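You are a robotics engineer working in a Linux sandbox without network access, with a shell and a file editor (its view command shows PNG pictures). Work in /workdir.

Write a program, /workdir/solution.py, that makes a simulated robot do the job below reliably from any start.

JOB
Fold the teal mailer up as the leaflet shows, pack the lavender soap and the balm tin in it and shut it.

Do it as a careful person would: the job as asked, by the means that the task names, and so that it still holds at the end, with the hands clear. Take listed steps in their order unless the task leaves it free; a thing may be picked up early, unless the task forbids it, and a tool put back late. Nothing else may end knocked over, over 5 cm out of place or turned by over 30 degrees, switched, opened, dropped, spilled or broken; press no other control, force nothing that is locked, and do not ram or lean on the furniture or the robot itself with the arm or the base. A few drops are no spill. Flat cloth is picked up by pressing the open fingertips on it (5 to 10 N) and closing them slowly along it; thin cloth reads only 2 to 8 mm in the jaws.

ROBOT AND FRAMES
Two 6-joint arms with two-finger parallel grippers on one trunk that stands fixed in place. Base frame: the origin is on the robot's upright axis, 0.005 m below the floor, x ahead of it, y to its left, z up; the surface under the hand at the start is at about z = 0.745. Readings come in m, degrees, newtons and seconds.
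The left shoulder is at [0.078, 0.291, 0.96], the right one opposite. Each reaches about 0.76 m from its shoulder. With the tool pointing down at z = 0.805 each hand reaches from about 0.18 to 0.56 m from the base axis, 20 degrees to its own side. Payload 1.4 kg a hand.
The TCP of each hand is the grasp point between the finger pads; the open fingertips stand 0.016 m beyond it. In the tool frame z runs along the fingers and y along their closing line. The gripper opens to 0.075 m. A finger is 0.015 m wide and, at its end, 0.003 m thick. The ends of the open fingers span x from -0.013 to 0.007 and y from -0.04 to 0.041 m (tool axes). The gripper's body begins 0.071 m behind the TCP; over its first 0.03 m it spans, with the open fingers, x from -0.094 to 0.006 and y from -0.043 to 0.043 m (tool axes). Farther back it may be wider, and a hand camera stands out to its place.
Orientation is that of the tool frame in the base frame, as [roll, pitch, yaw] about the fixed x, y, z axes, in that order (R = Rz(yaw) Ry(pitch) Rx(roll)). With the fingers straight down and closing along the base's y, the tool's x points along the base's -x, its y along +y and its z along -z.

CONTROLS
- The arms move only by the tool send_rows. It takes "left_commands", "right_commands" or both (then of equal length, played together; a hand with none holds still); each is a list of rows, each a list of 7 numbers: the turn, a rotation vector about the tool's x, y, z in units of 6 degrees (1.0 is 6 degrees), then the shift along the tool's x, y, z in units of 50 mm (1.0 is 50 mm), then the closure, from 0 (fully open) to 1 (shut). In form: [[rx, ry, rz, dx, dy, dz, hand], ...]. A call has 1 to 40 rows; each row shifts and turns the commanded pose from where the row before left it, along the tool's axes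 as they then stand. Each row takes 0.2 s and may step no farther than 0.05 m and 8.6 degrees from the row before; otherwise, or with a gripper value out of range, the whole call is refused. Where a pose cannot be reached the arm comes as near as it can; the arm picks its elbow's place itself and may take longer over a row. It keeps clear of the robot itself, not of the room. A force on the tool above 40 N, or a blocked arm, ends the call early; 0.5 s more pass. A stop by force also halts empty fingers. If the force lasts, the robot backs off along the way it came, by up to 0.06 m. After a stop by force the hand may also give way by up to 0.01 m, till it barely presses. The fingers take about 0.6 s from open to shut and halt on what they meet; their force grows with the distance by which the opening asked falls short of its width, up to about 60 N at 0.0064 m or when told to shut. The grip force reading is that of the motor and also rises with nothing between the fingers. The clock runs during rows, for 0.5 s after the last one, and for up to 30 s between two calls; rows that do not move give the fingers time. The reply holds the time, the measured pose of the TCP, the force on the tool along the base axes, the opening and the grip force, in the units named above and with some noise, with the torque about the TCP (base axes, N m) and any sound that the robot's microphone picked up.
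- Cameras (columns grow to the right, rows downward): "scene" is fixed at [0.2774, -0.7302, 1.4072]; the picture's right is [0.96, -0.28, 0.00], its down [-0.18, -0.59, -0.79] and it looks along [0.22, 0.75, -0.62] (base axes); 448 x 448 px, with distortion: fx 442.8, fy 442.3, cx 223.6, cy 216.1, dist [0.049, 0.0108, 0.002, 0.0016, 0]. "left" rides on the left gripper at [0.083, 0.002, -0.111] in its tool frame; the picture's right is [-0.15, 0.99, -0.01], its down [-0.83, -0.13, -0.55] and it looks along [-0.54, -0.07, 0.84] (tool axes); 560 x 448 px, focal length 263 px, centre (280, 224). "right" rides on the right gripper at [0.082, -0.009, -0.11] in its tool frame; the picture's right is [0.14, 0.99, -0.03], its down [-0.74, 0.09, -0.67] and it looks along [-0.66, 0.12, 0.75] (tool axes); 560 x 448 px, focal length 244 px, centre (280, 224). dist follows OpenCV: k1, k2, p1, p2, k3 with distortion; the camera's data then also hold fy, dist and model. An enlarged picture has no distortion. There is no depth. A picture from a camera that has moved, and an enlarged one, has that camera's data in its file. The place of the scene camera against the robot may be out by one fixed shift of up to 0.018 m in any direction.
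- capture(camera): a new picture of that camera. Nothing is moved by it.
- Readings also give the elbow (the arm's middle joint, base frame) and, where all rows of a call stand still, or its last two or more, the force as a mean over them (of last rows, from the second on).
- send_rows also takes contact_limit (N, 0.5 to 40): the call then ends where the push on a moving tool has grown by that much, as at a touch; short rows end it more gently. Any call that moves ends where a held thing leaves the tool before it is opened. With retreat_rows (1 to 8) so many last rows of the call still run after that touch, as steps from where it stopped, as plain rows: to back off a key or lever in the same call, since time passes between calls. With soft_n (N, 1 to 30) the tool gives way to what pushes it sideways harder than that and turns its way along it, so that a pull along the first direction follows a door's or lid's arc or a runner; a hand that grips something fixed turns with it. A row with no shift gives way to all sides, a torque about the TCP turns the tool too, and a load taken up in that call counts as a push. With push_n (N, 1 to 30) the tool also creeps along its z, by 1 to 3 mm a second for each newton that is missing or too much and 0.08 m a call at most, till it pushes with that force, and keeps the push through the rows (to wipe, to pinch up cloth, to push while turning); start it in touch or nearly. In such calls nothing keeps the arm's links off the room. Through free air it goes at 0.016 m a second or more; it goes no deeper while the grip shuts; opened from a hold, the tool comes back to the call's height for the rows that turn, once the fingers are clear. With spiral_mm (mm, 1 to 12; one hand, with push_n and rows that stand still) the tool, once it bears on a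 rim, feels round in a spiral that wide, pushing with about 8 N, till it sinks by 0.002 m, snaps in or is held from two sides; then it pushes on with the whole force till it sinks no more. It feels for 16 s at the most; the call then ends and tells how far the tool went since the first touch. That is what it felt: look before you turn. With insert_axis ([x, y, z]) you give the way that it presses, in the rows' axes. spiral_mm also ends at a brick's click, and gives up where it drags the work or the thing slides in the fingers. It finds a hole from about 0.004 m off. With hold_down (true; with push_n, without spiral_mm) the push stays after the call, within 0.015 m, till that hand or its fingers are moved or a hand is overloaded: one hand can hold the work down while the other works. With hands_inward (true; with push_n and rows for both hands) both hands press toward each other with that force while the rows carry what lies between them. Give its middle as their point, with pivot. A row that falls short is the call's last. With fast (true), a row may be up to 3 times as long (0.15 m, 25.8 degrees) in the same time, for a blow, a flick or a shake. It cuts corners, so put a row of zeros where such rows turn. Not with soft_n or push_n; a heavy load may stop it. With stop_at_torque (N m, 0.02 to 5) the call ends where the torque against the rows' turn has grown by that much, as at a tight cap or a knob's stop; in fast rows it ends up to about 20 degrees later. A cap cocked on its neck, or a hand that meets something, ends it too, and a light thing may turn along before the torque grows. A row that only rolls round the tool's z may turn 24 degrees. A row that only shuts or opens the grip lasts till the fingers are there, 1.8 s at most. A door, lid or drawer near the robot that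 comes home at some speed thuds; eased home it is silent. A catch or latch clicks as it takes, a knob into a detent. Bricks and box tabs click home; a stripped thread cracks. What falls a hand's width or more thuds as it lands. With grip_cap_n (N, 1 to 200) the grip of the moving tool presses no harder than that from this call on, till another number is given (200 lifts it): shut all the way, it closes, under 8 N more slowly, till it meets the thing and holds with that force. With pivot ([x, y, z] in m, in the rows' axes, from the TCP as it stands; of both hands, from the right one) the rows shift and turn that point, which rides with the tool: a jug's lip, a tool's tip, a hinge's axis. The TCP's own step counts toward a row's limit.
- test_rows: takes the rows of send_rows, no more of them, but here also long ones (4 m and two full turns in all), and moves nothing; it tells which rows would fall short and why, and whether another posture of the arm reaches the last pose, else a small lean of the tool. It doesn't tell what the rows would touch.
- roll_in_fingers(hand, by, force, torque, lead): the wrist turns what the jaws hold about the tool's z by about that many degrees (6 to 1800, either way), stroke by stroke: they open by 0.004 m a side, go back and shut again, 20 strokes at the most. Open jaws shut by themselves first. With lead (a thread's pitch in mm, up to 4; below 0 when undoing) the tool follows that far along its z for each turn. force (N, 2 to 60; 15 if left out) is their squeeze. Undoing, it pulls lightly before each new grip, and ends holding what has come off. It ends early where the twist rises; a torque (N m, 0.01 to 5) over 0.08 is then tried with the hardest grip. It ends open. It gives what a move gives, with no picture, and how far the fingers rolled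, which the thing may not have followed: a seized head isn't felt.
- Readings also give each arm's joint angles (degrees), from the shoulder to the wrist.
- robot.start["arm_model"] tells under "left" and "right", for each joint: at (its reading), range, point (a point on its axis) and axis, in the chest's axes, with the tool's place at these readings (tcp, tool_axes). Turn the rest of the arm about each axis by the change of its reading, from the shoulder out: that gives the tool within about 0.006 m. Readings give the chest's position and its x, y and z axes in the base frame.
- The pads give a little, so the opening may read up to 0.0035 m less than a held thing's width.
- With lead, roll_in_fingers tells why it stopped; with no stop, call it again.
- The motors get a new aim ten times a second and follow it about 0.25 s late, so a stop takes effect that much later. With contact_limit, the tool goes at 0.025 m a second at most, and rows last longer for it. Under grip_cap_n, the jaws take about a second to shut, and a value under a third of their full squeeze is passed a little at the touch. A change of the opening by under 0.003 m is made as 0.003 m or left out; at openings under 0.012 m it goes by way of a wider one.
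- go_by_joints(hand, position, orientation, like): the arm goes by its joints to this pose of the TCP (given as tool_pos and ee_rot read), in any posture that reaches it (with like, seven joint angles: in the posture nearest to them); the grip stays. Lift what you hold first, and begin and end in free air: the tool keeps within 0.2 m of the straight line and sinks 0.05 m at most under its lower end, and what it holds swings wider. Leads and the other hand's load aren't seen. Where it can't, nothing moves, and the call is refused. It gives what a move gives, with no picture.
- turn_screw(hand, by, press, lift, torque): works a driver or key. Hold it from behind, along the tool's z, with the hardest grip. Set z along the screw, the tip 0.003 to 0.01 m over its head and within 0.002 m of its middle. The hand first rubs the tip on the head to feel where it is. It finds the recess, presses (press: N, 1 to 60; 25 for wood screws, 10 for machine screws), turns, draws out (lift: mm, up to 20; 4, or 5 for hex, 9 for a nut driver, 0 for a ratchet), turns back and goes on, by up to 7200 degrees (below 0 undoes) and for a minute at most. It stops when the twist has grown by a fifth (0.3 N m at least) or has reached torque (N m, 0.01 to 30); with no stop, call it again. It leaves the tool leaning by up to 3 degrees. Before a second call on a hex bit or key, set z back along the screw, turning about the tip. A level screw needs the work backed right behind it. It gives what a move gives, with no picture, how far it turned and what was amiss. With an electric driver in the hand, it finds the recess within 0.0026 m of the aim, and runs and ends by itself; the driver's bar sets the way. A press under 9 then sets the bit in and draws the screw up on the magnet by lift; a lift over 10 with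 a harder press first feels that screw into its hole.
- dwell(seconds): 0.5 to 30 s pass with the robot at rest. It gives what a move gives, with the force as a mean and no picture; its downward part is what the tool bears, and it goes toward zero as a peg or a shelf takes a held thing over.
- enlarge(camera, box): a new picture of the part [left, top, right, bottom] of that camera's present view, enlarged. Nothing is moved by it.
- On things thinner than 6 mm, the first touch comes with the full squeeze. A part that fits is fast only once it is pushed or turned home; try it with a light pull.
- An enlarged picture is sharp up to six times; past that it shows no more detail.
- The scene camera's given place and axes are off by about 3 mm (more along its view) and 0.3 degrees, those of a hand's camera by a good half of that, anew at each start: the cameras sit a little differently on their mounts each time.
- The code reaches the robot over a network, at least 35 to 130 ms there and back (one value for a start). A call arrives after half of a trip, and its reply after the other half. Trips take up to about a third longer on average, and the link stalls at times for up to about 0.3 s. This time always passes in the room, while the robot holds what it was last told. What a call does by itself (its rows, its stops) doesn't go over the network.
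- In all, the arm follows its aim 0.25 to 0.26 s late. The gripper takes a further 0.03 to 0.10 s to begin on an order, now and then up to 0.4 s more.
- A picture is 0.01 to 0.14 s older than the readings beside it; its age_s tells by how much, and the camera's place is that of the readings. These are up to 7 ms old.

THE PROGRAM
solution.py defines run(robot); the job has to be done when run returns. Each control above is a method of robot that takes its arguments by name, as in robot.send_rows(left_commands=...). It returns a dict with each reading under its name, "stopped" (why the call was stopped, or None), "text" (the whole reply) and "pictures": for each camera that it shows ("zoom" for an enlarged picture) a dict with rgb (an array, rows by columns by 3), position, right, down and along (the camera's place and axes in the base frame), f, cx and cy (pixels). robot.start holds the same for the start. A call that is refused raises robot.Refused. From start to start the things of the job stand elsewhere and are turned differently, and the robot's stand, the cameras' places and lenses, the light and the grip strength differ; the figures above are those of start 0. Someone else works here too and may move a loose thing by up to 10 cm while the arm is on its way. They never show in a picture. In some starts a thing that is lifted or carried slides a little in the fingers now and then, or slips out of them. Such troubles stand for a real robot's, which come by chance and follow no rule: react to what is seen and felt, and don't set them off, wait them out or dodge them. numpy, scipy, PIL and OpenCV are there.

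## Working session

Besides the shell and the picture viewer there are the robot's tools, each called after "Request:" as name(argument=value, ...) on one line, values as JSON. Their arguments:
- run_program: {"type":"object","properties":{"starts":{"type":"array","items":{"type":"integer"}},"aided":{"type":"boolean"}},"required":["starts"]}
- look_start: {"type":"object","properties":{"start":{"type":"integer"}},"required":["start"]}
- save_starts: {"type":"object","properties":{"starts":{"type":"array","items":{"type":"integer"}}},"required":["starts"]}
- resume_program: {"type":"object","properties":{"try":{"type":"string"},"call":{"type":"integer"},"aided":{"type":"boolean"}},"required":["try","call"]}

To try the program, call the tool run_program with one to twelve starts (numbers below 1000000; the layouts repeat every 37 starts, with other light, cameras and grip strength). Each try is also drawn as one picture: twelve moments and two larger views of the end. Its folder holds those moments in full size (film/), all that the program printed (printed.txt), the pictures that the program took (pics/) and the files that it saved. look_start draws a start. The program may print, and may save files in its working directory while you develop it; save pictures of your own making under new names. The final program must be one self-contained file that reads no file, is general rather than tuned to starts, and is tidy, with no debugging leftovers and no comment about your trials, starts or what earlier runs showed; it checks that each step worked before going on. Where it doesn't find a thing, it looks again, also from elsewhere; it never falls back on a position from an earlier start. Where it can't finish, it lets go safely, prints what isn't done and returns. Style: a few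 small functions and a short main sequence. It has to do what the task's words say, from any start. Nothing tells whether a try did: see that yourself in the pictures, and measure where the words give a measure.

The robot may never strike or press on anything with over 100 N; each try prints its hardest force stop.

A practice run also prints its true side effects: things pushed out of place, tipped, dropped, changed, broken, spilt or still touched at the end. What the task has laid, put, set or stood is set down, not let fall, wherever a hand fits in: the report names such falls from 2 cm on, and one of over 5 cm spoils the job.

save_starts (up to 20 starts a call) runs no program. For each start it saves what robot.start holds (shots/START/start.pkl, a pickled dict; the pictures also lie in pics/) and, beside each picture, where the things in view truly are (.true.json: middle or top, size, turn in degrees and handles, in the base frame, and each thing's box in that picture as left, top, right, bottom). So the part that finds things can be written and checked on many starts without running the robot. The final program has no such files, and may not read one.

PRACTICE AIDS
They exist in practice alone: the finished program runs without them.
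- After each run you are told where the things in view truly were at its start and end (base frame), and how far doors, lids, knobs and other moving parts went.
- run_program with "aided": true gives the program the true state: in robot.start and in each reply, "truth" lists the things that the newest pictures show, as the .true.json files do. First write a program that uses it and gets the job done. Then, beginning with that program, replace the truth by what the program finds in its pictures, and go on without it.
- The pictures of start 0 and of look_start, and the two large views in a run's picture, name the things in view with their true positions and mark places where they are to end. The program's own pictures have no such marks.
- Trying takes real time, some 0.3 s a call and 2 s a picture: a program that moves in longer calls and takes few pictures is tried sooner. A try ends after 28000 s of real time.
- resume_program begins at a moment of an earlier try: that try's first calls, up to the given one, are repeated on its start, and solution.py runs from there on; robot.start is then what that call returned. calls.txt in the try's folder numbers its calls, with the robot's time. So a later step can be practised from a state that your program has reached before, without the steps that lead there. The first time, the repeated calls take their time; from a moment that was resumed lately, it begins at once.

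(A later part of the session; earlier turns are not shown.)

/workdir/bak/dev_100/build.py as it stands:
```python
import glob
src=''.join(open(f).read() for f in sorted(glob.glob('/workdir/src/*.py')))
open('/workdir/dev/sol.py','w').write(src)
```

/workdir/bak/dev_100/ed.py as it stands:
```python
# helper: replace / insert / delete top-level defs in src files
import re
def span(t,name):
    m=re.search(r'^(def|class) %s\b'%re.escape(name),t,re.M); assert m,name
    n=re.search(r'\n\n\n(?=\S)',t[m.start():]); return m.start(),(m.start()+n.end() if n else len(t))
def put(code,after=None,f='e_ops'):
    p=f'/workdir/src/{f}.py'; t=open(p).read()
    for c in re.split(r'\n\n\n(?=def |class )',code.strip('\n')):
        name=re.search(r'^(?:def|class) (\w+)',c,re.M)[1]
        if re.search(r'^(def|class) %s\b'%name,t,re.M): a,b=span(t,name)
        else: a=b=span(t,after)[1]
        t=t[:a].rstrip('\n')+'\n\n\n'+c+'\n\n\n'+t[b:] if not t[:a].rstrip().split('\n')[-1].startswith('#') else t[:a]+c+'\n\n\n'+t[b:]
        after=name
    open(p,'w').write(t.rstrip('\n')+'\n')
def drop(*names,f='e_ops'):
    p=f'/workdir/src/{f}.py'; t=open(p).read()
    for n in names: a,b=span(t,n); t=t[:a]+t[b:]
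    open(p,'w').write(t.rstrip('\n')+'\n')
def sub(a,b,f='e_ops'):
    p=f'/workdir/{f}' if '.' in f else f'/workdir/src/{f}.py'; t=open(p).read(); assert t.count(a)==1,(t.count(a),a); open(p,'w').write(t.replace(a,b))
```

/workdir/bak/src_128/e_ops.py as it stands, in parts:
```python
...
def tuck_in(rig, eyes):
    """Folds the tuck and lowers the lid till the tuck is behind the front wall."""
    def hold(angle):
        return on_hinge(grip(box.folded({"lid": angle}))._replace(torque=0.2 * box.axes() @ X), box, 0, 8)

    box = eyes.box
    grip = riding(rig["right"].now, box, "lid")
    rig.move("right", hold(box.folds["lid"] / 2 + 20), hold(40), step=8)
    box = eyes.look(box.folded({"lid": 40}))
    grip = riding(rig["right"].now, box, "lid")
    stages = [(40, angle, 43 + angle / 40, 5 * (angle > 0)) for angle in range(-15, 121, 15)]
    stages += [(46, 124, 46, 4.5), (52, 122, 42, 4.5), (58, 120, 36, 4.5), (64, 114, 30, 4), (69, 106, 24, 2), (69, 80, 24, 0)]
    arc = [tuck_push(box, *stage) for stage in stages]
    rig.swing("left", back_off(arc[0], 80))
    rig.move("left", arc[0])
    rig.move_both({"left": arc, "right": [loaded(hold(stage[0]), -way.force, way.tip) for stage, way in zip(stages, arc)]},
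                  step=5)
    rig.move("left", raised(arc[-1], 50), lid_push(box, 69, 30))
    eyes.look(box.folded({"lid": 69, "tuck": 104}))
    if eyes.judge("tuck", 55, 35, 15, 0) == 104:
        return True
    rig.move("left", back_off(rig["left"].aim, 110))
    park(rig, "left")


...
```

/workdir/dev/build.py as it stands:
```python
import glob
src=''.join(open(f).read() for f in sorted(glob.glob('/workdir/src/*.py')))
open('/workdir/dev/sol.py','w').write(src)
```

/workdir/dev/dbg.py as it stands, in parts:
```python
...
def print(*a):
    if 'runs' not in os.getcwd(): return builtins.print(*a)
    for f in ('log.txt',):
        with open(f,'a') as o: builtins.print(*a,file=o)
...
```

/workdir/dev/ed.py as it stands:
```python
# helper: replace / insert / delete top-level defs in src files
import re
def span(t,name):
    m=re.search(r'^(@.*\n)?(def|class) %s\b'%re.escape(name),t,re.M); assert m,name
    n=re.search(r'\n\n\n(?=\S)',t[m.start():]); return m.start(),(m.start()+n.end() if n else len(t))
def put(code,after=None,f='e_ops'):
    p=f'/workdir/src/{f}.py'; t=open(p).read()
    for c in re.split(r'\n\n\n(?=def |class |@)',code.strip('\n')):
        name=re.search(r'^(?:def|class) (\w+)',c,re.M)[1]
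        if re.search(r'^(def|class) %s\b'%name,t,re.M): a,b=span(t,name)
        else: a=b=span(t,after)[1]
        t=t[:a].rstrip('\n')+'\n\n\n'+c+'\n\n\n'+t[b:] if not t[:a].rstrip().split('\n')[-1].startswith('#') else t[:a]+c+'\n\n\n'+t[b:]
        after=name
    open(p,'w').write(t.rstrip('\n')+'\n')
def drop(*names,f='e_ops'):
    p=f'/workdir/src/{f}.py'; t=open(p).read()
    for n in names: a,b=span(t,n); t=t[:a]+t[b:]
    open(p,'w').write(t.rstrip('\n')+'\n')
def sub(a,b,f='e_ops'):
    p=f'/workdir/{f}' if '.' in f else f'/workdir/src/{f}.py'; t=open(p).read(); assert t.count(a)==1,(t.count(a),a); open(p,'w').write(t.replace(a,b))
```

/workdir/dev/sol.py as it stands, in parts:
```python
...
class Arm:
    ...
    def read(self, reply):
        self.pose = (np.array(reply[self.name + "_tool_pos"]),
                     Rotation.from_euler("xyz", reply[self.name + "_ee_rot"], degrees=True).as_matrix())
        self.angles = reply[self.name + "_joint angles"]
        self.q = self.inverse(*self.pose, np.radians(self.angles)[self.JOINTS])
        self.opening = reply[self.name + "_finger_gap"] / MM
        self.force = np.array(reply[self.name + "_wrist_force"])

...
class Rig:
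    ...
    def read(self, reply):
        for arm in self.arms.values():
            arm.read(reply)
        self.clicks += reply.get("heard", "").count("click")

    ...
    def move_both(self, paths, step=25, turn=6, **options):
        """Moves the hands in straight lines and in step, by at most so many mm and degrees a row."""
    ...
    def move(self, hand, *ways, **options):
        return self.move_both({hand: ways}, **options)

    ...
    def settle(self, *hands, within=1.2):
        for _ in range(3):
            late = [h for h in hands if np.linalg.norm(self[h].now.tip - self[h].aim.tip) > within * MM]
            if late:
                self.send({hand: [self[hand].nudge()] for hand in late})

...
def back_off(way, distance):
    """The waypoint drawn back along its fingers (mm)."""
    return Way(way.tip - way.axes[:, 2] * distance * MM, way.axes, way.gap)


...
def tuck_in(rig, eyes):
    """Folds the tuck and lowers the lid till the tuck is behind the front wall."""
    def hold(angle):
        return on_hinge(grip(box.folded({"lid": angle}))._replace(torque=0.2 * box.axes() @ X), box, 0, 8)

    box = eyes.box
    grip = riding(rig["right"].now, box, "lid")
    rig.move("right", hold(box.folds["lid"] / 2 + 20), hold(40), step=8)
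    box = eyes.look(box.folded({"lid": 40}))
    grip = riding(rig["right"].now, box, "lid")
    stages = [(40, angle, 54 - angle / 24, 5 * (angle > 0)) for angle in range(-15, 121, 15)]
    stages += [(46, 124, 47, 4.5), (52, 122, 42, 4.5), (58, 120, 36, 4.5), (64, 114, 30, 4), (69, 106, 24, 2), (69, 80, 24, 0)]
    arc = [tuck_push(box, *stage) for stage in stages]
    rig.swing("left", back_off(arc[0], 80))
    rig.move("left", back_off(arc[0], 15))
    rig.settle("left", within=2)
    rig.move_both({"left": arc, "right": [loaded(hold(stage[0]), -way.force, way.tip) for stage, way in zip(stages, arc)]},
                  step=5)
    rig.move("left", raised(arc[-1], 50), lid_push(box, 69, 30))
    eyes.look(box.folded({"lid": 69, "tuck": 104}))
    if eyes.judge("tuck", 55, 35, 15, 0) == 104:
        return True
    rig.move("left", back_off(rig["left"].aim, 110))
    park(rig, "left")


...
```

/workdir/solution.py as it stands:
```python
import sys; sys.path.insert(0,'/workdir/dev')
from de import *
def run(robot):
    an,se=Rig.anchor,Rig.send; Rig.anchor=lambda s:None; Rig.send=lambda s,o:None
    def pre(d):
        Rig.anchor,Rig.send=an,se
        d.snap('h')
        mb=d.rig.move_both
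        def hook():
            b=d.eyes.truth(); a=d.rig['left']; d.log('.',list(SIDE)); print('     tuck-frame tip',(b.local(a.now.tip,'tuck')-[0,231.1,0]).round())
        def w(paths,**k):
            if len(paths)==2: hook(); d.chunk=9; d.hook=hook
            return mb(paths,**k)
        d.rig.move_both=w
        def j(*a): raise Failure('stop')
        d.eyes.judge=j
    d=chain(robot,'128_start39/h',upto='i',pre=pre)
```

Request:
resume_program(try="128_start39", call=523, aided=true)

```text
start 39: the program ran to its end; ended at 715 s after 18 calls; force stops 0; side effects: gift lid is still touched; gift right dust is still touched; picture: runs/129_start39/film.png
truly, at the start (base frame, m): teal mailer middle [0.396, 0.016, 0.739], turned -121.0 degrees; lavender soap middle [0.492, -0.276, 0.747], turned -108.0 degrees; teal mailer inside top [0.4, 0.014, 0.74], turned -121.0 degrees; balm tin middle [0.509, 0.293, 0.747], turned -58.0 degrees; teal mailer right inner wall middle [0.297, -0.148, 0.739], turned to 0.0 degrees (shut 90.0, open 0.0); teal mailer right lid wing middle [0.495, -0.162, 0.739], turned to 0.0 degrees (shut 90.0, open 0.0); teal mailer left front ear middle [0.378, 0.156, 0.739], turned to -0.0 degrees (shut 90.0, open 0.0); teal mailer right wall top middle [0.315, -0.118, 0.739], turned to 0.0 degrees (shut 90.0, open 0.0); teal mailer right back ear middle [0.414, -0.123, 0.739], turned to 0.0 degrees (shut 90.0, open 0.0); teal mailer left inner wall middle [0.496, 0.181, 0.739], turned to 0.0 degrees (shut 90.0, open 0.0)
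truly, at the end (base frame, m): teal mailer middle [0.383, 0.011, 0.739], turned -64.0 degrees; lavender soap middle [0.372, 0.05, 0.75], turned -157.0 degrees; balm tin middle [0.393, -0.009, 0.75], turned -42.0 degrees; teal mailer right wall top middle [0.42, -0.066, 0.804], turned to 87.6 degrees (shut 90.0, open 0.0); teal mailer lid middle [0.385, 0.012, 0.818], turned to 73.2 degrees (shut 90.0, open 0.0); teal mailer right inner wall middle [0.418, -0.063, 0.772], turned to 91.8 degrees (shut 90.0, open 0.0); teal mailer right front ear middle [0.391, -0.08, 0.77], turned to 89.5 degrees (shut 90.0, open 0.0); teal mailer right outer wall middle [0.422, -0.069, 0.771], turned to 89.6 degrees (shut 90.0, open 0.0); teal mailer tuck flap middle [0.313, -0.023, 0.84], turned to 1.5 degrees (shut 90.0, open 0.0); teal mailer left lid wing middle [0.347, 0.077, 0.795], turned to 94.4 degrees (shut 90.0, open 0.0); teal mailer left wall top middle [0.347, 0.088, 0.804], turned to 91.0 degrees (shut 90.0, open 0.0); teal mailer front wall middle [0.332, -0.014, 0.771], turned to 89.5 degrees (shut 90.0, open 0.0); teal mailer back wall middle [0.434, 0.035, 0.771], turned to 91.1 degrees (shut 90.0, open 0.0); teal mailer left inner wall middle [0.348, 0.084, 0.772], turned to 88.4 degrees (shut 90.0, open 0.0); teal mailer left outer wall middle [0.345, 0.091, 0.771], turned to 89.6 degrees (shut 90.0, open 0.0); leaflet middle [0.796, -0.122, 0.87], turned -105.0 degrees
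truly, parts that move: teal mailer right inner wall turns from 90 (shut) to 0 (open) degrees: 0 at the start, 0 to 108.1 on the way, 91.8 at the end; teal mailer right lid wing turns from 90 (shut) to 0 (open) degrees: 0 at the start, 0 to 172 on the way, 172 at the end; teal mailer left front ear turns from 90 (shut) to 0 (open) degrees: -0 at the start, -1.2 to 172 on the way, 89.5 at the end; teal mailer right wall top turns from 90 (shut) to 0 (open) degrees: 0 at the start, 0 to 99.3 on the way, 87.6 at the end; teal mailer right back ear turns from 90 (shut) to 0 (open) degrees: 0 at the start, -1.4 to 172 on the way, 89.5 at the end; teal mailer left inner wall turns from 90 (shut) to 0 (open) degrees: 0 at the start, 0 to 108.8 on the way, 88.4 at the end; teal mailer right outer wall turns from 90 (shut) to 0 (open) degrees: -0 at the start, -0 to 90.4 on the way, 89.6 at the end; teal mailer left wall top turns from 90 (shut) to 0 (open) degrees: 0 at the start, 0 to 96.7 on the way, 91 at the end
```

```bash
cd /workdir && dev/lg 1 | sed 's/soap\[[^]]*\]//; s/tin\[[^]]*\]//; s/ e\[[^]]*\]//g' | cut -c1-200
```

```text
=== 129_start39
[528] tuck_in box[394 13 739] y-67   F90 B91 L36 w+172 w-94 | d[0.9 0.8 0. ] dy0.2 
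[530] . box[394 13 739] y-67 l[2 -40 180] f[0 1 1] g0.0 r[64 1 109] f[-2 -2 9] g5.3   F90 B91 L36 T3 w+172 w-94
 tuck-frame tip [-4. 35. -4.]
[531] . box[394 13 739] y-67 l[0 -60 168] f[1 3 3] g0.0 r[60 -5 105] f[2 -1 6] g5.3   F90 B91 L43 T9 w+172 w-94
 tuck-frame tip [-4. 39. -4.]
[532] . box[394 13 739] y-67 l[12 -46 151] f[0 3 6] g0.0 r[58 -7 106] f[2 1 2] g5.5   F90 B91 L44 T9 w+172 w-94
 tuck-frame tip [ 6. 17. -2.]
[533] . box[393 13 739] y-66 l[25 -35 141] f[1 -1 7] g0.0 r[58 -10 104] f[-1 4 3] g5.5   F90 B91 L45 T2 w+172 w-94
 tuck-frame tip [19. 1. -2.]
[534] . box[386 12 739] y-65 l[16 -20 107] f[1 -1 3] g0.0 r[60 -17 91] f[1 1 6] g5.7   F90 B91 L57 T7 w+172 w-94
 tuck-frame tip [ 10. -32. 0.]
[535] . box[384 11 739] y-65 l[8 -26 95] f[0 0 2] g0.0 r[58 -22 80] f[2 2 8] g5.5   F90 B91 L68 T2 w+172 w-94
 tuck-frame tip [ 3. -32. -3.]
[536] . box[383 11 739] y-64 l[14 -52 95] f[-1 1 2] g0.0 r[61 -22 75] f[1 -3 8] g5.5   F90 B91 L73 T2 w+172 w-94
 tuck-frame tip [10. -9. -5.]
[537] . box[383 11 739] y-64 l[-1 -13 113] f[-1 0 0] g0.0 r[60 -22 75] f[1 -2 8] g5.5   F90 B91 L73 T2 w+172 w-94
 tuck-frame tip [ -7. -41. -31.]
[540] tuck_in box[383 11 739] y-64   F90 B91 L73 T2 w+172 w-94 | d[-0.6 -1. 0. ] dy-0.2 T104/2
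EXC Failure('stop') ['<lambda>:59', 'repeated:34', 'tuck_in:1486', 'j:15']
[540] exc box[383 11 739] y-64 l[-1 -13 113] f[-1 0 0] g0.0 r[60 -22 75] f[1 -2 8] g5.5   F90 B91 L73 T2 w+172 w-94
```

```bash
cd /workdir; dev/py - <<'E'
from ed import *
sub('43 + angle / 40, 5 * (angle > 0)','54 - angle / 24, 5 * (angle > 0)','e_ops')
sub('(46, 124, 46, 4.5)','(46, 124, 47, 4.5)','e_ops')
sub('''    rig.move("left", arc[0])
    rig.move_both({"left": arc,''','''    rig.move("left", back_off(arc[0], 15))
    rig.settle("left", within=2)
    rig.move_both({"left": arc,''','e_ops')
E
python3 dev/build.py
```

```text
(no output)
```

Request:
resume_program(try="128_start39", call=523, aided=true)

```text
start 39: the program ran to its end; ended at 716 s after 20 calls; force stops 0; side effects: gift lid is still touched; gift right dust is still touched; picture: runs/130_start39/film.png
truly, at the start (base frame, m): teal mailer middle [0.396, 0.016, 0.739], turned -121.0 degrees; lavender soap middle [0.492, -0.276, 0.747], turned -108.0 degrees; teal mailer inside top [0.4, 0.014, 0.74], turned -121.0 degrees; balm tin middle [0.509, 0.293, 0.747], turned -58.0 degrees; teal mailer right inner wall middle [0.297, -0.148, 0.739], turned to 0.0 degrees (shut 90.0, open 0.0); teal mailer right lid wing middle [0.495, -0.162, 0.739], turned to 0.0 degrees (shut 90.0, open 0.0); teal mailer left front ear middle [0.378, 0.156, 0.739], turned to -0.0 degrees (shut 90.0, open 0.0); teal mailer right wall top middle [0.315, -0.118, 0.739], turned to 0.0 degrees (shut 90.0, open 0.0); teal mailer right back ear middle [0.414, -0.123, 0.739], turned to 0.0 degrees (shut 90.0, open 0.0); teal mailer left inner wall middle [0.496, 0.181, 0.739], turned to 0.0 degrees (shut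 90.0, open 0.0)
truly, at the end (base frame, m): teal mailer middle [0.393, 0.013, 0.739], turned -66.0 degrees; teal mailer right lid wing middle [0.415, -0.036, 0.816], turned to 172.0 degrees (shut 90.0, open 0.0); teal mailer right wall top middle [0.427, -0.066, 0.804], turned to 87.6 degrees (shut 90.0, open 0.0); teal mailer lid middle [0.395, 0.014, 0.819], turned to 72.2 degrees (shut 90.0, open 0.0); teal mailer right inner wall middle [0.425, -0.062, 0.772], turned to 91.8 degrees (shut 90.0, open 0.0); teal mailer right front ear middle [0.398, -0.078, 0.77], turned to 89.5 degrees (shut 90.0, open 0.0); teal mailer right outer wall middle [0.428, -0.069, 0.771], turned to 89.6 degrees (shut 90.0, open 0.0); teal mailer tuck flap middle [0.345, -0.008, 0.806], turned to 102.6 degrees (shut 90.0, open 0.0); teal mailer left lid wing middle [0.359, 0.08, 0.796], turned to 94.4 degrees (shut 90.0, open 0.0); teal mailer left wall top middle [0.359, 0.091, 0.804], turned to 91.0 degrees (shut 90.0, open 0.0); teal mailer front wall middle [0.341, -0.01, 0.771], turned to 89.2 degrees (shut 90.0, open 0.0); teal mailer back wall middle [0.444, 0.035, 0.771], turned to 91.2 degrees (shut 90.0, open 0.0); teal mailer left inner wall middle [0.36, 0.087, 0.772], turned to 88.4 degrees (shut 90.0, open 0.0); teal mailer left outer wall middle [0.358, 0.094, 0.771], turned to 89.6 degrees (shut 90.0, open 0.0); leaflet middle [0.796, -0.122, 0.87], turned -105.0 degrees
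truly, parts that move: teal mailer right inner wall turns from 90 (shut) to 0 (open) degrees: 0 at the start, 0 to 91.8 on the way, 91.8 at the end; teal mailer right lid wing turns from 90 (shut) to 0 (open) degrees: 0 at the start, 0 to 172 on the way, 172 at the end; teal mailer left front ear turns from 90 (shut) to 0 (open) degrees: -0 at the start, -0 to -0 on the way, -0 at the end; teal mailer right wall top turns from 90 (shut) to 0 (open) degrees: 0 at the start, 0 to 87.6 on the way, 87.6 at the end; teal mailer right back ear turns from 90 (shut) to 0 (open) degrees: 0 at the start, 0 to 0 on the way, 0 at the end; teal mailer left inner wall turns from 90 (shut) to 0 (open) degrees: 0 at the start, 0 to 88.4 on the way, 88.4 at the end; teal mailer lid turns from 90 (shut) to 0 (open) degrees: 1.4 at the start, 1.4 to 72.2 on the way, 72.2 at the end; teal mailer tuck flap turns from 90 (shut) to 0 (open) degrees: -0.4 at the start, -0.4 to 122.5 on the way, 102.6 at the end
```

```bash
cd /workdir && dev/lg 1 | sed 's/soap\[[^]]*\]//; s/tin\[[^]]*\]//; s/ e\[[^]]*\]//g' | cut -c1-200
```

```text
=== 130_start39
[528] tuck_in box[394 13 739] y-67   F90 B91 L36 w+172 w-94 | d[0.9 0.8 0. ] dy0.2 
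[532] . box[394 13 739] y-67 l[-10 -47 205] f[0 0 -1] g0.0 r[64 1 109] f[-2 0 8] g5.3   F90 B91 L36 w+172 w-94
 tuck-frame tip [-16. 59. -12.]
[533] . box[394 13 739] y-67 l[-1 -69 174] f[1 3 2] g0.0 r[60 -5 106] f[1 -1 4] g5.3   F90 B91 L43 T10 w+172 w-94
 tuck-frame tip [-6. 49. -3.]
[534] . box[394 13 739] y-67 l[-3 -83 133] f[2 0 4] g0.0 r[59 -7 106] f[1 3 2] g5.5   F90 B91 L44 T58 w+172 w-94
 tuck-frame tip [-7. 51. -4.]
[535] . box[394 13 739] y-67 l[-4 -59 100] f[0 -2 3] g0.0 r[58 -8 105] f[1 5 5] g5.5   F90 B91 L44 T107 w+172 w-94
 tuck-frame tip [-9. 49. -4.]
[536] . box[393 13 739] y-67 l[-4 -51 76] f[-1 -3 -1] g0.0 r[60 -17 91] f[0 4 8] g5.5   F90 B91 L57 T122 w+172 w-94
 tuck-frame tip [-9. 44. -3.]
[537] . box[393 13 739] y-66 l[-5 -61 69] f[0 -2 0] g0.0 r[60 -22 79] f[0 3 9] g5.3   F90 B91 L69 T112 w+172 w-94
 tuck-frame tip [-9. 31. -5.]
[538] . box[393 13 739] y-66 l[0 -74 78] f[-1 0 -2] g0.0 r[61 -22 76] f[2 1 8] g5.3   F89 B91 L72 T103 w+172 w-94
 tuck-frame tip [ -5. 17. -13.]
[539] . box[393 13 739] y-66 l[-1 -19 111] f[-1 0 0] g0.0 r[61 -22 76] f[1 1 8] g5.3   F89 B91 L72 T103 w+172 w-94
 tuck-frame tip [ -7. -19. 40.]
[542] tuck_in box[393 13 739] y-66   F89 B91 L72 T103 w+172 w-94 | d[-0.5 -1.7 0. ] dy0.1 
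EXC Failure('stop') ['<lambda>:59', 'repeated:34', 'tuck_in:1487', 'j:15']
[542] exc box[393 13 739] y-66 l[-1 -19 111] f[-1 0 0] g0.0 r[61 -22 76] f[1 1 8] g5.3   F89 B91 L72 T103 w+172 w-94
```

```bash
cd /workdir && python3 dev/build.py && cp dev/sol.py solution.py && wc solution.py && (python3 -m pyflakes solution.py || true) && awk 'length>120' solution.py | wc -l && grep -n "open(\|pickle\|imwrite\|truth\|np.load\|np.save" solution.py
```

```text
 1556  9164 72034 solution.py
22
python3.13: No module named pyflakes
```

```bash
cd /workdir && python3 - <<'E'
import ast,re
src=open('solution.py').read()
t=ast.parse(src)
names=[]
for n in ast.walk(t):
    if isinstance(n,(ast.FunctionDef,ast.ClassDef)): names.append(n.name)
for n in t.body:
    if isinstance(n,ast.Assign):
        for x in ast.walk(n.targets[0]):
            if isinstance(x,ast.Name): names.append(x.id)
for n in sorted(set(names)):
    c=len(re.findall(r'\b'+re.escape(n)+r'\b',src))
    if c<2: print('unused',n)
E
tail -90 solution.py
```

```text
unused __getitem__
unused run
def tuck_in(rig, eyes):
    """Folds the tuck and lowers the lid till the tuck is behind the front wall."""
    def hold(angle):
        return on_hinge(grip(box.folded({"lid": angle}))._replace(torque=0.2 * box.axes() @ X), box, 0, 8)

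    box = eyes.box
    grip = riding(rig["right"].now, box, "lid")
    rig.move("right", hold(box.folds["lid"] / 2 + 20), hold(40), step=8)
    box = eyes.look(box.folded({"lid": 40}))
    grip = riding(rig["right"].now, box, "lid")
    stages = [(40, angle, 54 - angle / 24, 5 * (angle > 0)) for angle in range(-15, 121, 15)]
    stages += [(46, 124, 47, 4.5), (52, 122, 42, 4.5), (58, 120, 36, 4.5), (64, 114, 30, 4), (69, 106, 24, 2), (69, 80, 24, 0)]
    arc = [tuck_push(box, *stage) for stage in stages]
    rig.swing("left", back_off(arc[0], 80))
    rig.move("left", back_off(arc[0], 15))
    rig.settle("left", within=2)
    rig.move_both({"left": arc, "right": [loaded(hold(stage[0]), -way.force, way.tip) for stage, way in zip(stages, arc)]},
                  step=5)
    rig.move("left", raised(arc[-1], 50), lid_push(box, 69, 30))
    eyes.look(box.folded({"lid": 69, "tuck": 104}))
    if eyes.judge("tuck", 55, 35, 15, 0) == 104:
        return True
    rig.move("left", back_off(rig["left"].aim, 110))
    park(rig, "left")


def press_lid(rig, eyes):
    box = eyes.box
    lid = box.folds["lid"]
    rig.move("left", lid_push(box, lid, 25, 0, 15))
    rig.move("left", *[lid_push(box, lid, 5, force, 15) for force in (0, 5, 10)], step=5)
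    way = rig["right"].now
    rig.move("right", *[Way(back_off(way, out).tip + (gap - 6) / 2 * MM * box.axes("lid") @ Z, way.axes, gap)
                        for out, gap in ((0, 6), (0, 14), (0, 14), (0, 14), (18, 20), (36, 25), (80, 25))], step=6)
    park(rig, "right")
    box = eyes.look(box.folded({("wing", 1): 102}))
    rig.move("left", lid_push(box, lid, 5, 0, 15), lid_push(box, lid, 25, 0, 15), lid_push(box, lid, 25))
    rig.move("left", *[lid_push(box, angle, 5, 4) for angle in (80, 85, 90)],
             *[lid_push(box, 90, 5, force) for force in (6, 9, 12, 12, 12, 12, 6, 0)], lid_push(box, 90, 25), step=5)
    rig.move("left", back_off(lid_push(box, 90, 25), 110))
    park(rig, "left")
    require(eyes.look(box.folded({"lid": 90, "tuck": 90})).folds["lid"] > 80, "the lid does not stay shut")


# ---------------------------------------------------------------- the job

def lay_out(rig, eyes):
    park(rig, *SIDE)
    survey(rig, eyes, BLANK_OUTLOOKS[::2])
    for name in HEIGHT:
        set_aside(rig, eyes, name)
    line_up(rig, eyes)
    survey(rig, eyes, BLANK_OUTLOOKS)


def pack_both(rig, eyes):
    for name in HEIGHT:
        pack(rig, eyes, name)


def shut(rig, eyes):
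    fold_wings(rig, eyes)
    tuck_in(rig, eyes)
    press_lid(rig, eyes)


def withdraw(rig, hand):
    """Takes the load off a hand, lets go, and draws it back."""
    arm = rig[hand]
    arm.give_in()
    rig.move(hand, arm.now)
    rig.jaws(hand, min(arm.opening + 20, 75))
    rig.move(hand, raised(back_off(arm.now, 80), 20), step=10)
    park(rig, hand)


def run(robot):
    rig = Rig(robot)
    eyes = Eyes(rig)
    job = {"laying the blank out": lay_out, "folding the mailer up": fold_box,
           "packing the soap and the tin": pack_both, "shutting the lid": shut}
    try:
        for name in list(job):
            job[name](rig, eyes)
            del job[name]
    except (Failure, robot.Refused) as trouble:
        print(f"Stopped: {trouble}. Not done: {', '.join(job)}.")
        for hand in SIDE:
            with suppress(Failure, robot.Refused):
                withdraw(rig, hand)
```

Request:
run_program(starts=[20,21,22,23])

```text
start 20: the program ran to its end; ended at 724 s after 543 calls; force stops 0; side effects: none; picture: runs/131_start20/film.png
truly, at the start (base frame, m): teal mailer middle [0.329, 0.142, 0.749], turned -49.0 degrees; lavender soap middle [0.299, 0.408, 0.758], turned -33.0 degrees; teal mailer inside top [0.332, 0.144, 0.75], turned -49.0 degrees; balm tin middle [0.442, -0.239, 0.756], turned 170.0 degrees; teal mailer left back ear middle [0.322, 0.282, 0.749], turned to 0.0 degrees (shut 90.0, open 0.0); teal mailer left outer wall middle [0.249, 0.233, 0.749], turned to -0.0 degrees (shut 90.0, open 0.0); teal mailer left wall top middle [0.226, 0.26, 0.749], turned to 0.0 degrees (shut 90.0, open 0.0); teal mailer left inner wall middle [0.202, 0.286, 0.749], turned to 0.0 degrees (shut 90.0, open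 0.0); teal mailer back wall middle [0.396, 0.2, 0.749], turned to -0.0 degrees (shut 90.0, open 0.0); teal mailer left lid wing middle [0.395, 0.334, 0.749], turned to 0.0 degrees (shut 90.0, open 0.0); teal mailer left front ear middle [0.19, 0.167, 0.749], turned to -0.0 degrees (shut 90.0, open 0.0); teal mailer lid middle [0.462, 0.258, 0.749], turned to -0.0 degrees (shut 90.0, open 0.0); teal mailer front wall middle [0.262, 0.083, 0.749], turned to 0.0 degrees (shut 90.0, open 0.0); teal mailer right back ear middle [0.467, 0.117, 0.749], turned to 0.0 degrees (shut 90.0, open 0.0); teal mailer tuck flap middle [0.525, 0.313, 0.749], turned to -0.0 degrees (shut 90.0, open 0.0); teal mailer right outer wall middle [0.409, 0.051, 0.749], turned to -0.0 degrees (shut 90.0, open 0.0)
truly, at the end (base frame, m): teal mailer left wall top middle [0.356, 0.073, 0.814], turned to 83.4 degrees (shut 90.0, open 0.0); teal mailer right wall top middle [0.421, -0.085, 0.814], turned to 90.9 degrees (shut 90.0, open 0.0); teal mailer left outer wall middle [0.355, 0.076, 0.782], turned to 89.6 degrees (shut 90.0, open 0.0); teal mailer left inner wall middle [0.358, 0.069, 0.783], turned to 95.9 degrees (shut 90.0, open 0.0); teal mailer right outer wall middle [0.423, -0.088, 0.782], turned to 89.6 degrees (shut 90.0, open 0.0); teal mailer right inner wall middle [0.42, -0.081, 0.782], turned to 88.4 degrees (shut 90.0, open 0.0); teal mailer right lid wing middle [0.417, -0.072, 0.788], turned to 103.2 degrees (shut 90.0, open 0.0); teal mailer front wall middle [0.336, -0.028, 0.781], turned to 89.2 degrees (shut 90.0, open 0.0); teal mailer lid middle [0.389, -0.006, 0.811], turned to 91.3 degrees (shut 90.0, open 0.0); teal mailer back wall middle [0.441, 0.015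, 0.781], turned to 91.1 degrees (shut 90.0, open 0.0); leaflet middle [0.731, 0.256, 0.88], turned -88.0 degrees
truly, parts that move: teal mailer left back ear turns from 90 (shut) to 0 (open) degrees: 0 at the start, -1.4 to 172 on the way, 89.5 at the end; teal mailer left outer wall turns from 90 (shut) to 0 (open) degrees: -0 at the start, -0 to 90.4 on the way, 89.6 at the end; teal mailer left wall top turns from 90 (shut) to 0 (open) degrees: 0 at the start, 0 to 98.9 on the way, 83.4 at the end; teal mailer left inner wall turns from 90 (shut) to 0 (open) degrees: 0 at the start, 0 to 109.8 on the way, 95.9 at the end; teal mailer back wall turns from 90 (shut) to 0 (open) degrees: -0 at the start, -0.3 to 107.6 on the way, 91.1 at the end; teal mailer left lid wing turns from 90 (shut) to 0 (open) degrees: 0 at the start, 0 to 172 on the way, 94.5 at the end; teal mailer left front ear turns from 90 (shut) to 0 (open) degrees: -0 at the start, -1.1 to 172 on the way, 89.5 at the end; teal mailer lid turns from 90 (shut) to 0 (open) degrees: -0 at the start, -7.4 to 91.3 on the way, 91.3 at the end

start 21: the program ran to its end; ended at 753 s after 533 calls; force stops 0; side effects: none; picture: runs/131_start21/film.png
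truly, at the start (base frame, m): teal mailer middle [0.428, 0.183, 0.748], turned 160.0 degrees; lavender soap middle [0.393, 0.453, 0.758], turned -42.0 degrees; teal mailer inside top [0.426, 0.179, 0.75], turned 160.0 degrees; balm tin middle [0.292, -0.131, 0.756], turned 23.0 degrees; teal mailer right lid wing middle [0.273, 0.051, 0.748], turned to 0.0 degrees (shut 90.0, open 0.0); teal mailer tuck flap middle [0.34, -0.062, 0.748], turned to -0.0 degrees (shut 90.0, open 0.0); teal mailer lid middle [0.368, 0.017, 0.748], turned to -0.0 degrees (shut 90.0, open 0.0); teal mailer right back ear middle [0.294, 0.138, 0.748], turned to 0.0 degrees (shut 90.0, open 0.0); teal mailer right inner wall middle [0.247, 0.248, 0.748], turned to 0.0 degrees (shut 90.0, open 0.0); teal mailer right wall top middle [0.28, 0.236, 0.748], turned to 0.0 degrees (shut 90.0, open 0.0); teal mailer right front ear middle [0.354, 0.303, 0.748], turned to -0.0 degrees (shut 90.0, open 0.0); teal mailer back wall middle [0.398, 0.099, 0.748], turned to -0.0 degrees (shut 90.0, open 0.0); teal mailer right outer wall middle [0.314, 0.224, 0.748], turned to -0.0 degrees (shut 90.0, open 0.0); teal mailer left lid wing middle [0.463, -0.017, 0.748], turned to 0.0 degrees (shut 90.0, open 0.0); teal mailer left back ear middle [0.502, 0.063, 0.748], turned to 0.0 degrees (shut 90.0, open 0.0); teal mailer front wall middle [0.458, 0.266, 0.748], turned to 0.0 degrees (shut 90.0, open 0.0)
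truly, at the end (base frame, m): teal mailer left wall top middle [0.362, 0.075, 0.814], turned to 85.3 degrees (shut 90.0, open 0.0); teal mailer right wall top middle [0.429, -0.082, 0.814], turned to 87.6 degrees (shut 90.0, open 0.0); teal mailer left outer wall middle [0.36, 0.078, 0.781], turned to 89.6 degrees (shut 90.0, open 0.0); teal mailer left inner wall middle [0.363, 0.071, 0.782], turned to 94.0 degrees (shut 90.0, open 0.0); teal mailer right outer wall middle [0.43, -0.085, 0.781], turned to 89.6 degrees (shut 90.0, open 0.0); teal mailer right inner wall middle [0.427, -0.078, 0.782], turned to 91.8 degrees (shut 90.0, open 0.0); teal mailer front wall middle [0.343, -0.026, 0.781], turned to 89.2 degrees (shut 90.0, open 0.0); teal mailer lid middle [0.395, -0.004, 0.811], turned to 91.2 degrees (shut 90.0, open 0.0)
truly, parts that move: teal mailer right lid wing turns from 90 (shut) to 0 (open) degrees: 0 at the start, 0 to 172 on the way, 103.2 at the end; teal mailer tuck flap turns from 90 (shut) to 0 (open) degrees: -0 at the start, -1.2 to 106.3 on the way, 88.4 at the end; teal mailer lid turns from 90 (shut) to 0 (open) degrees: -0 at the start, -7.4 to 91.2 on the way, 91.2 at the end; teal mailer right back ear turns from 90 (shut) to 0 (open) degrees: 0 at the start, -1.4 to 172 on the way, 89.5 at the end; teal mailer right inner wall turns from 90 (shut) to 0 (open) degrees: 0 at the start, 0 to 111.2 on the way, 91.8 at the end; teal mailer right wall top turns from 90 (shut) to 0 (open) degrees: 0 at the start, 0 to 99.2 on the way, 87.6 at the end; teal mailer right front ear turns from 90 (shut) to 0 (open) degrees: -0 at the start, -1.1 to 172 on the way, 89.5 at the end; teal mailer back wall turns from 90 (shut) to 0 (open) degrees: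 -0 at the start, -1 to 109.4 on the way, 91.2 at the end

start 22: the program ran to its end; ended at 829 s after 593 calls; force stops 0; side effects: none; picture: runs/131_start22/film.png
truly, at the start (base frame, m): teal mailer middle [0.378, 0.178, 0.74], turned -171.0 degrees; lavender soap middle [0.443, 0.454, 0.75], turned 133.0 degrees; teal mailer inside top [0.378, 0.174, 0.741], turned -171.0 degrees; balm tin middle [0.393, -0.257, 0.748], turned -165.0 degrees; teal mailer right lid wing middle [0.307, -0.013, 0.74], turned to 0.0 degrees (shut 90.0, open 0.0); teal mailer right back ear middle [0.283, 0.073, 0.74], turned to 0.0 degrees (shut 90.0, open 0.0); teal mailer lid middle [0.406, 0.004, 0.74], turned to -0.0 degrees (shut 90.0, open 0.0); teal mailer front wall middle [0.363, 0.265, 0.74], turned to 0.0 degrees (shut 90.0, open 0.0); teal mailer tuck flap middle [0.42, -0.079, 0.74], turned to -0.0 degrees (shut 90.0, open 0.0); teal mailer right front ear middle [0.255, 0.246, 0.74], turned to -0.0 degrees (shut 90.0, open 0.0); teal mailer back wall middle [0.392, 0.09, 0.74], turned to -0.0 degrees (shut 90.0, open 0.0); teal mailer right outer wall middle [0.258, 0.158, 0.74], turned to -0.0 degrees (shut 90.0, open 0.0); teal mailer right wall top middle [0.223, 0.152, 0.74], turned to -0.0 degrees (shut 90.0, open 0.0); teal mailer left front ear middle [0.472, 0.282, 0.74], turned to -0.0 degrees (shut 90.0, open 0.0); teal mailer right inner wall middle [0.188, 0.147, 0.74], turned to -0.0 degrees (shut 90.0, open 0.0); teal mailer left outer wall middle [0.497, 0.197, 0.74], turned to -0.0 degrees (shut 90.0, open 0.0)
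truly, at the end (base frame, m): teal mailer right wall top middle [0.418, -0.072, 0.805], turned to 87.4 degrees (shut 90.0, open 0.0); teal mailer left wall top middle [0.348, 0.083, 0.805], turned to 83.6 degrees (shut 90.0, open 0.0); teal mailer right outer wall middle [0.42, -0.075, 0.773], turned to 89.6 degrees (shut 90.0, open 0.0); teal mailer left outer wall middle [0.346, 0.086, 0.773], turned to 89.6 degrees (shut 90.0, open 0.0); teal mailer right inner wall middle [0.417, -0.069, 0.773], turned to 91.9 degrees (shut 90.0, open 0.0); teal mailer left inner wall middle [0.349, 0.079, 0.774], turned to 95.7 degrees (shut 90.0, open 0.0); teal mailer front wall middle [0.331, -0.018, 0.772], turned to 89.2 degrees (shut 90.0, open 0.0); teal mailer lid middle [0.383, 0.005, 0.803], turned to 91.3 degrees (shut 90.0, open 0.0)
truly, parts that move: teal mailer right lid wing turns from 90 (shut) to 0 (open) degrees: 0 at the start, 0 to 172 on the way, 103.3 at the end; teal mailer right back ear turns from 90 (shut) to 0 (open) degrees: 0 at the start, -1 to 172 on the way, 89.5 at the end; teal mailer lid turns from 90 (shut) to 0 (open) degrees: -0 at the start, -7.8 to 91.3 on the way, 91.3 at the end; teal mailer front wall turns from 90 (shut) to 0 (open) degrees: 0 at the start, 0 to 92.4 on the way, 89.2 at the end; teal mailer tuck flap turns from 90 (shut) to 0 (open) degrees: -0 at the start, -1 to 114.3 on the way, 88.4 at the end; teal mailer right front ear turns from 90 (shut) to 0 (open) degrees: -0 at the start, -1.2 to 172 on the way, 89.5 at the end; teal mailer back wall turns from 90 (shut) to 0 (open) degrees: -0 at the start, -0.4 to 105.7 on the way, 91.2 at the end; teal mailer right outer wall turns from 90 (shut) to 0 (open) degrees: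 -0 at the start, -0 to 90.4 on the way, 89.6 at the end

start 23: the program ran to its end; ended at 710 s after 520 calls; force stops 0; side effects: none; picture: runs/131_start23/film.png
truly, at the start (base frame, m): teal mailer middle [0.449, 0.15, 0.744], turned -124.0 degrees; lavender soap middle [0.387, -0.22, 0.753], turned -31.0 degrees; teal mailer inside top [0.452, 0.148, 0.745], turned -124.0 degrees; balm tin middle [0.389, 0.454, 0.751], turned -158.0 degrees; teal mailer right inner wall middle [0.342, -0.01, 0.744], turned to 0.0 degrees (shut 90.0, open 0.0); teal mailer right wall top middle [0.362, 0.02, 0.744], turned to 0.0 degrees (shut 90.0, open 0.0); teal mailer right front ear middle [0.315, 0.107, 0.744], turned to -0.0 degrees (shut 90.0, open 0.0); teal mailer right outer wall middle [0.382, 0.049, 0.744], turned to -0.0 degrees (shut 90.0, open 0.0); teal mailer front wall middle [0.375, 0.199, 0.744], turned to 0.0 degrees (shut 90.0, open 0.0); teal mailer right back ear middle [0.461, 0.01, 0.744], turned to 0.0 degrees (shut 90.0, open 0.0); teal mailer left front ear middle [0.437, 0.29, 0.744], turned to -0.0 degrees (shut 90.0, open 0.0); teal mailer left outer wall middle [0.516, 0.251, 0.744], turned to -0.0 degrees (shut 90.0, open 0.0); teal mailer right lid wing middle [0.54, -0.032, 0.744], turned to 0.0 degrees (shut 90.0, open 0.0); teal mailer left wall top middle [0.536, 0.28, 0.744], turned to 0.0 degrees (shut 90.0, open 0.0); teal mailer back wall middle [0.523, 0.1, 0.744], turned to -0.0 degrees (shut 90.0, open 0.0); teal mailer left inner wall middle [0.556, 0.31, 0.744], turned to 0.0 degrees (shut 90.0, open 0.0)
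truly, at the end (base frame, m): teal mailer left wall top middle [0.374, 0.072, 0.809], turned to 90.2 degrees (shut 90.0, open 0.0); teal mailer left outer wall middle [0.373, 0.075, 0.776], turned to 89.6 degrees (shut 90.0, open 0.0); teal mailer right wall top middle [0.431, -0.089, 0.808], turned to 92.2 degrees (shut 90.0, open 0.0); teal mailer left inner wall middle [0.375, 0.068, 0.777], turned to 89.2 degrees (shut 90.0, open 0.0); teal mailer right outer wall middle [0.432, -0.092, 0.776], turned to 89.6 degrees (shut 90.0, open 0.0); teal mailer right inner wall middle [0.429, -0.085, 0.776], turned to 87.2 degrees (shut 90.0, open 0.0); teal mailer front wall middle [0.349, -0.028, 0.776], turned to 89.3 degrees (shut 90.0, open 0.0); teal mailer lid middle [0.403, -0.009, 0.806], turned to 91.3 degrees (shut 90.0, open 0.0)
truly, parts that move: teal mailer right inner wall turns from 90 (shut) to 0 (open) degrees: 0 at the start, 0 to 105 on the way, 87.2 at the end; teal mailer right wall top turns from 90 (shut) to 0 (open) degrees: 0 at the start, 0 to 99.5 on the way, 92.2 at the end; teal mailer right front ear turns from 90 (shut) to 0 (open) degrees: -0 at the start, -1.1 to 172 on the way, 89.5 at the end; teal mailer right outer wall turns from 90 (shut) to 0 (open) degrees: -0 at the start, -0.1 to 90.4 on the way, 89.6 at the end; teal mailer front wall turns from 90 (shut) to 0 (open) degrees: 0 at the start, 0 to 92.4 on the way, 89.3 at the end; teal mailer right back ear turns from 90 (shut) to 0 (open) degrees: 0 at the start, -1.4 to 172 on the way, 89.5 at the end; teal mailer left front ear turns from 90 (shut) to 0 (open) degrees: -0 at the start, -1.1 to 172 on the way, 89.5 at the end; teal mailer left outer wall turns from 90 (shut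) to 0 (open) degrees: -0 at the start, -0 to 90.4 on the way, 89.6 at the end
```

```bash
cd /workdir && cp -r src bak/src_131 && cp solution.py bak/solution_131.py; for s in 20 21 22 23; do echo == $s; cat runs/131_start$s/printed.txt; ls runs/131_start$s; ls runs/131_start$s/film; done
```

```text
== 20
calls.txt
film
film.png
pics
printed.txt
solution.py
00_0s.png
01_39s.png
02_62s.png
03_100s.png
04_127s.png
05_179s.png
06_227s.png
07_315s.png
08_393s.png
09_547s.png
10_645s.png
11_724s.png
== 21
calls.txt
film
film.png
pics
printed.txt
solution.py
00_0s.png
01_28s.png
02_64s.png
03_88s.png
04_129s.png
05_165s.png
06_238s.png
07_300s.png
08_421s.png
09_522s.png
10_684s.png
11_753s.png
== 22
calls.txt
film
film.png
pics
printed.txt
solution.py
00_0s.png
01_41s.png
02_66s.png
03_104s.png
04_139s.png
05_200s.png
06_253s.png
07_362s.png
08_449s.png
09_615s.png
10_721s.png
11_829s.png
== 23
calls.txt
film
film.png
pics
printed.txt
solution.py
00_0s.png
01_27s.png
02_68s.png
03_94s.png
04_122s.png
05_180s.png
06_226s.png
07_316s.png
08_392s.png
09_486s.png
10_665s.png
11_710s.png
```

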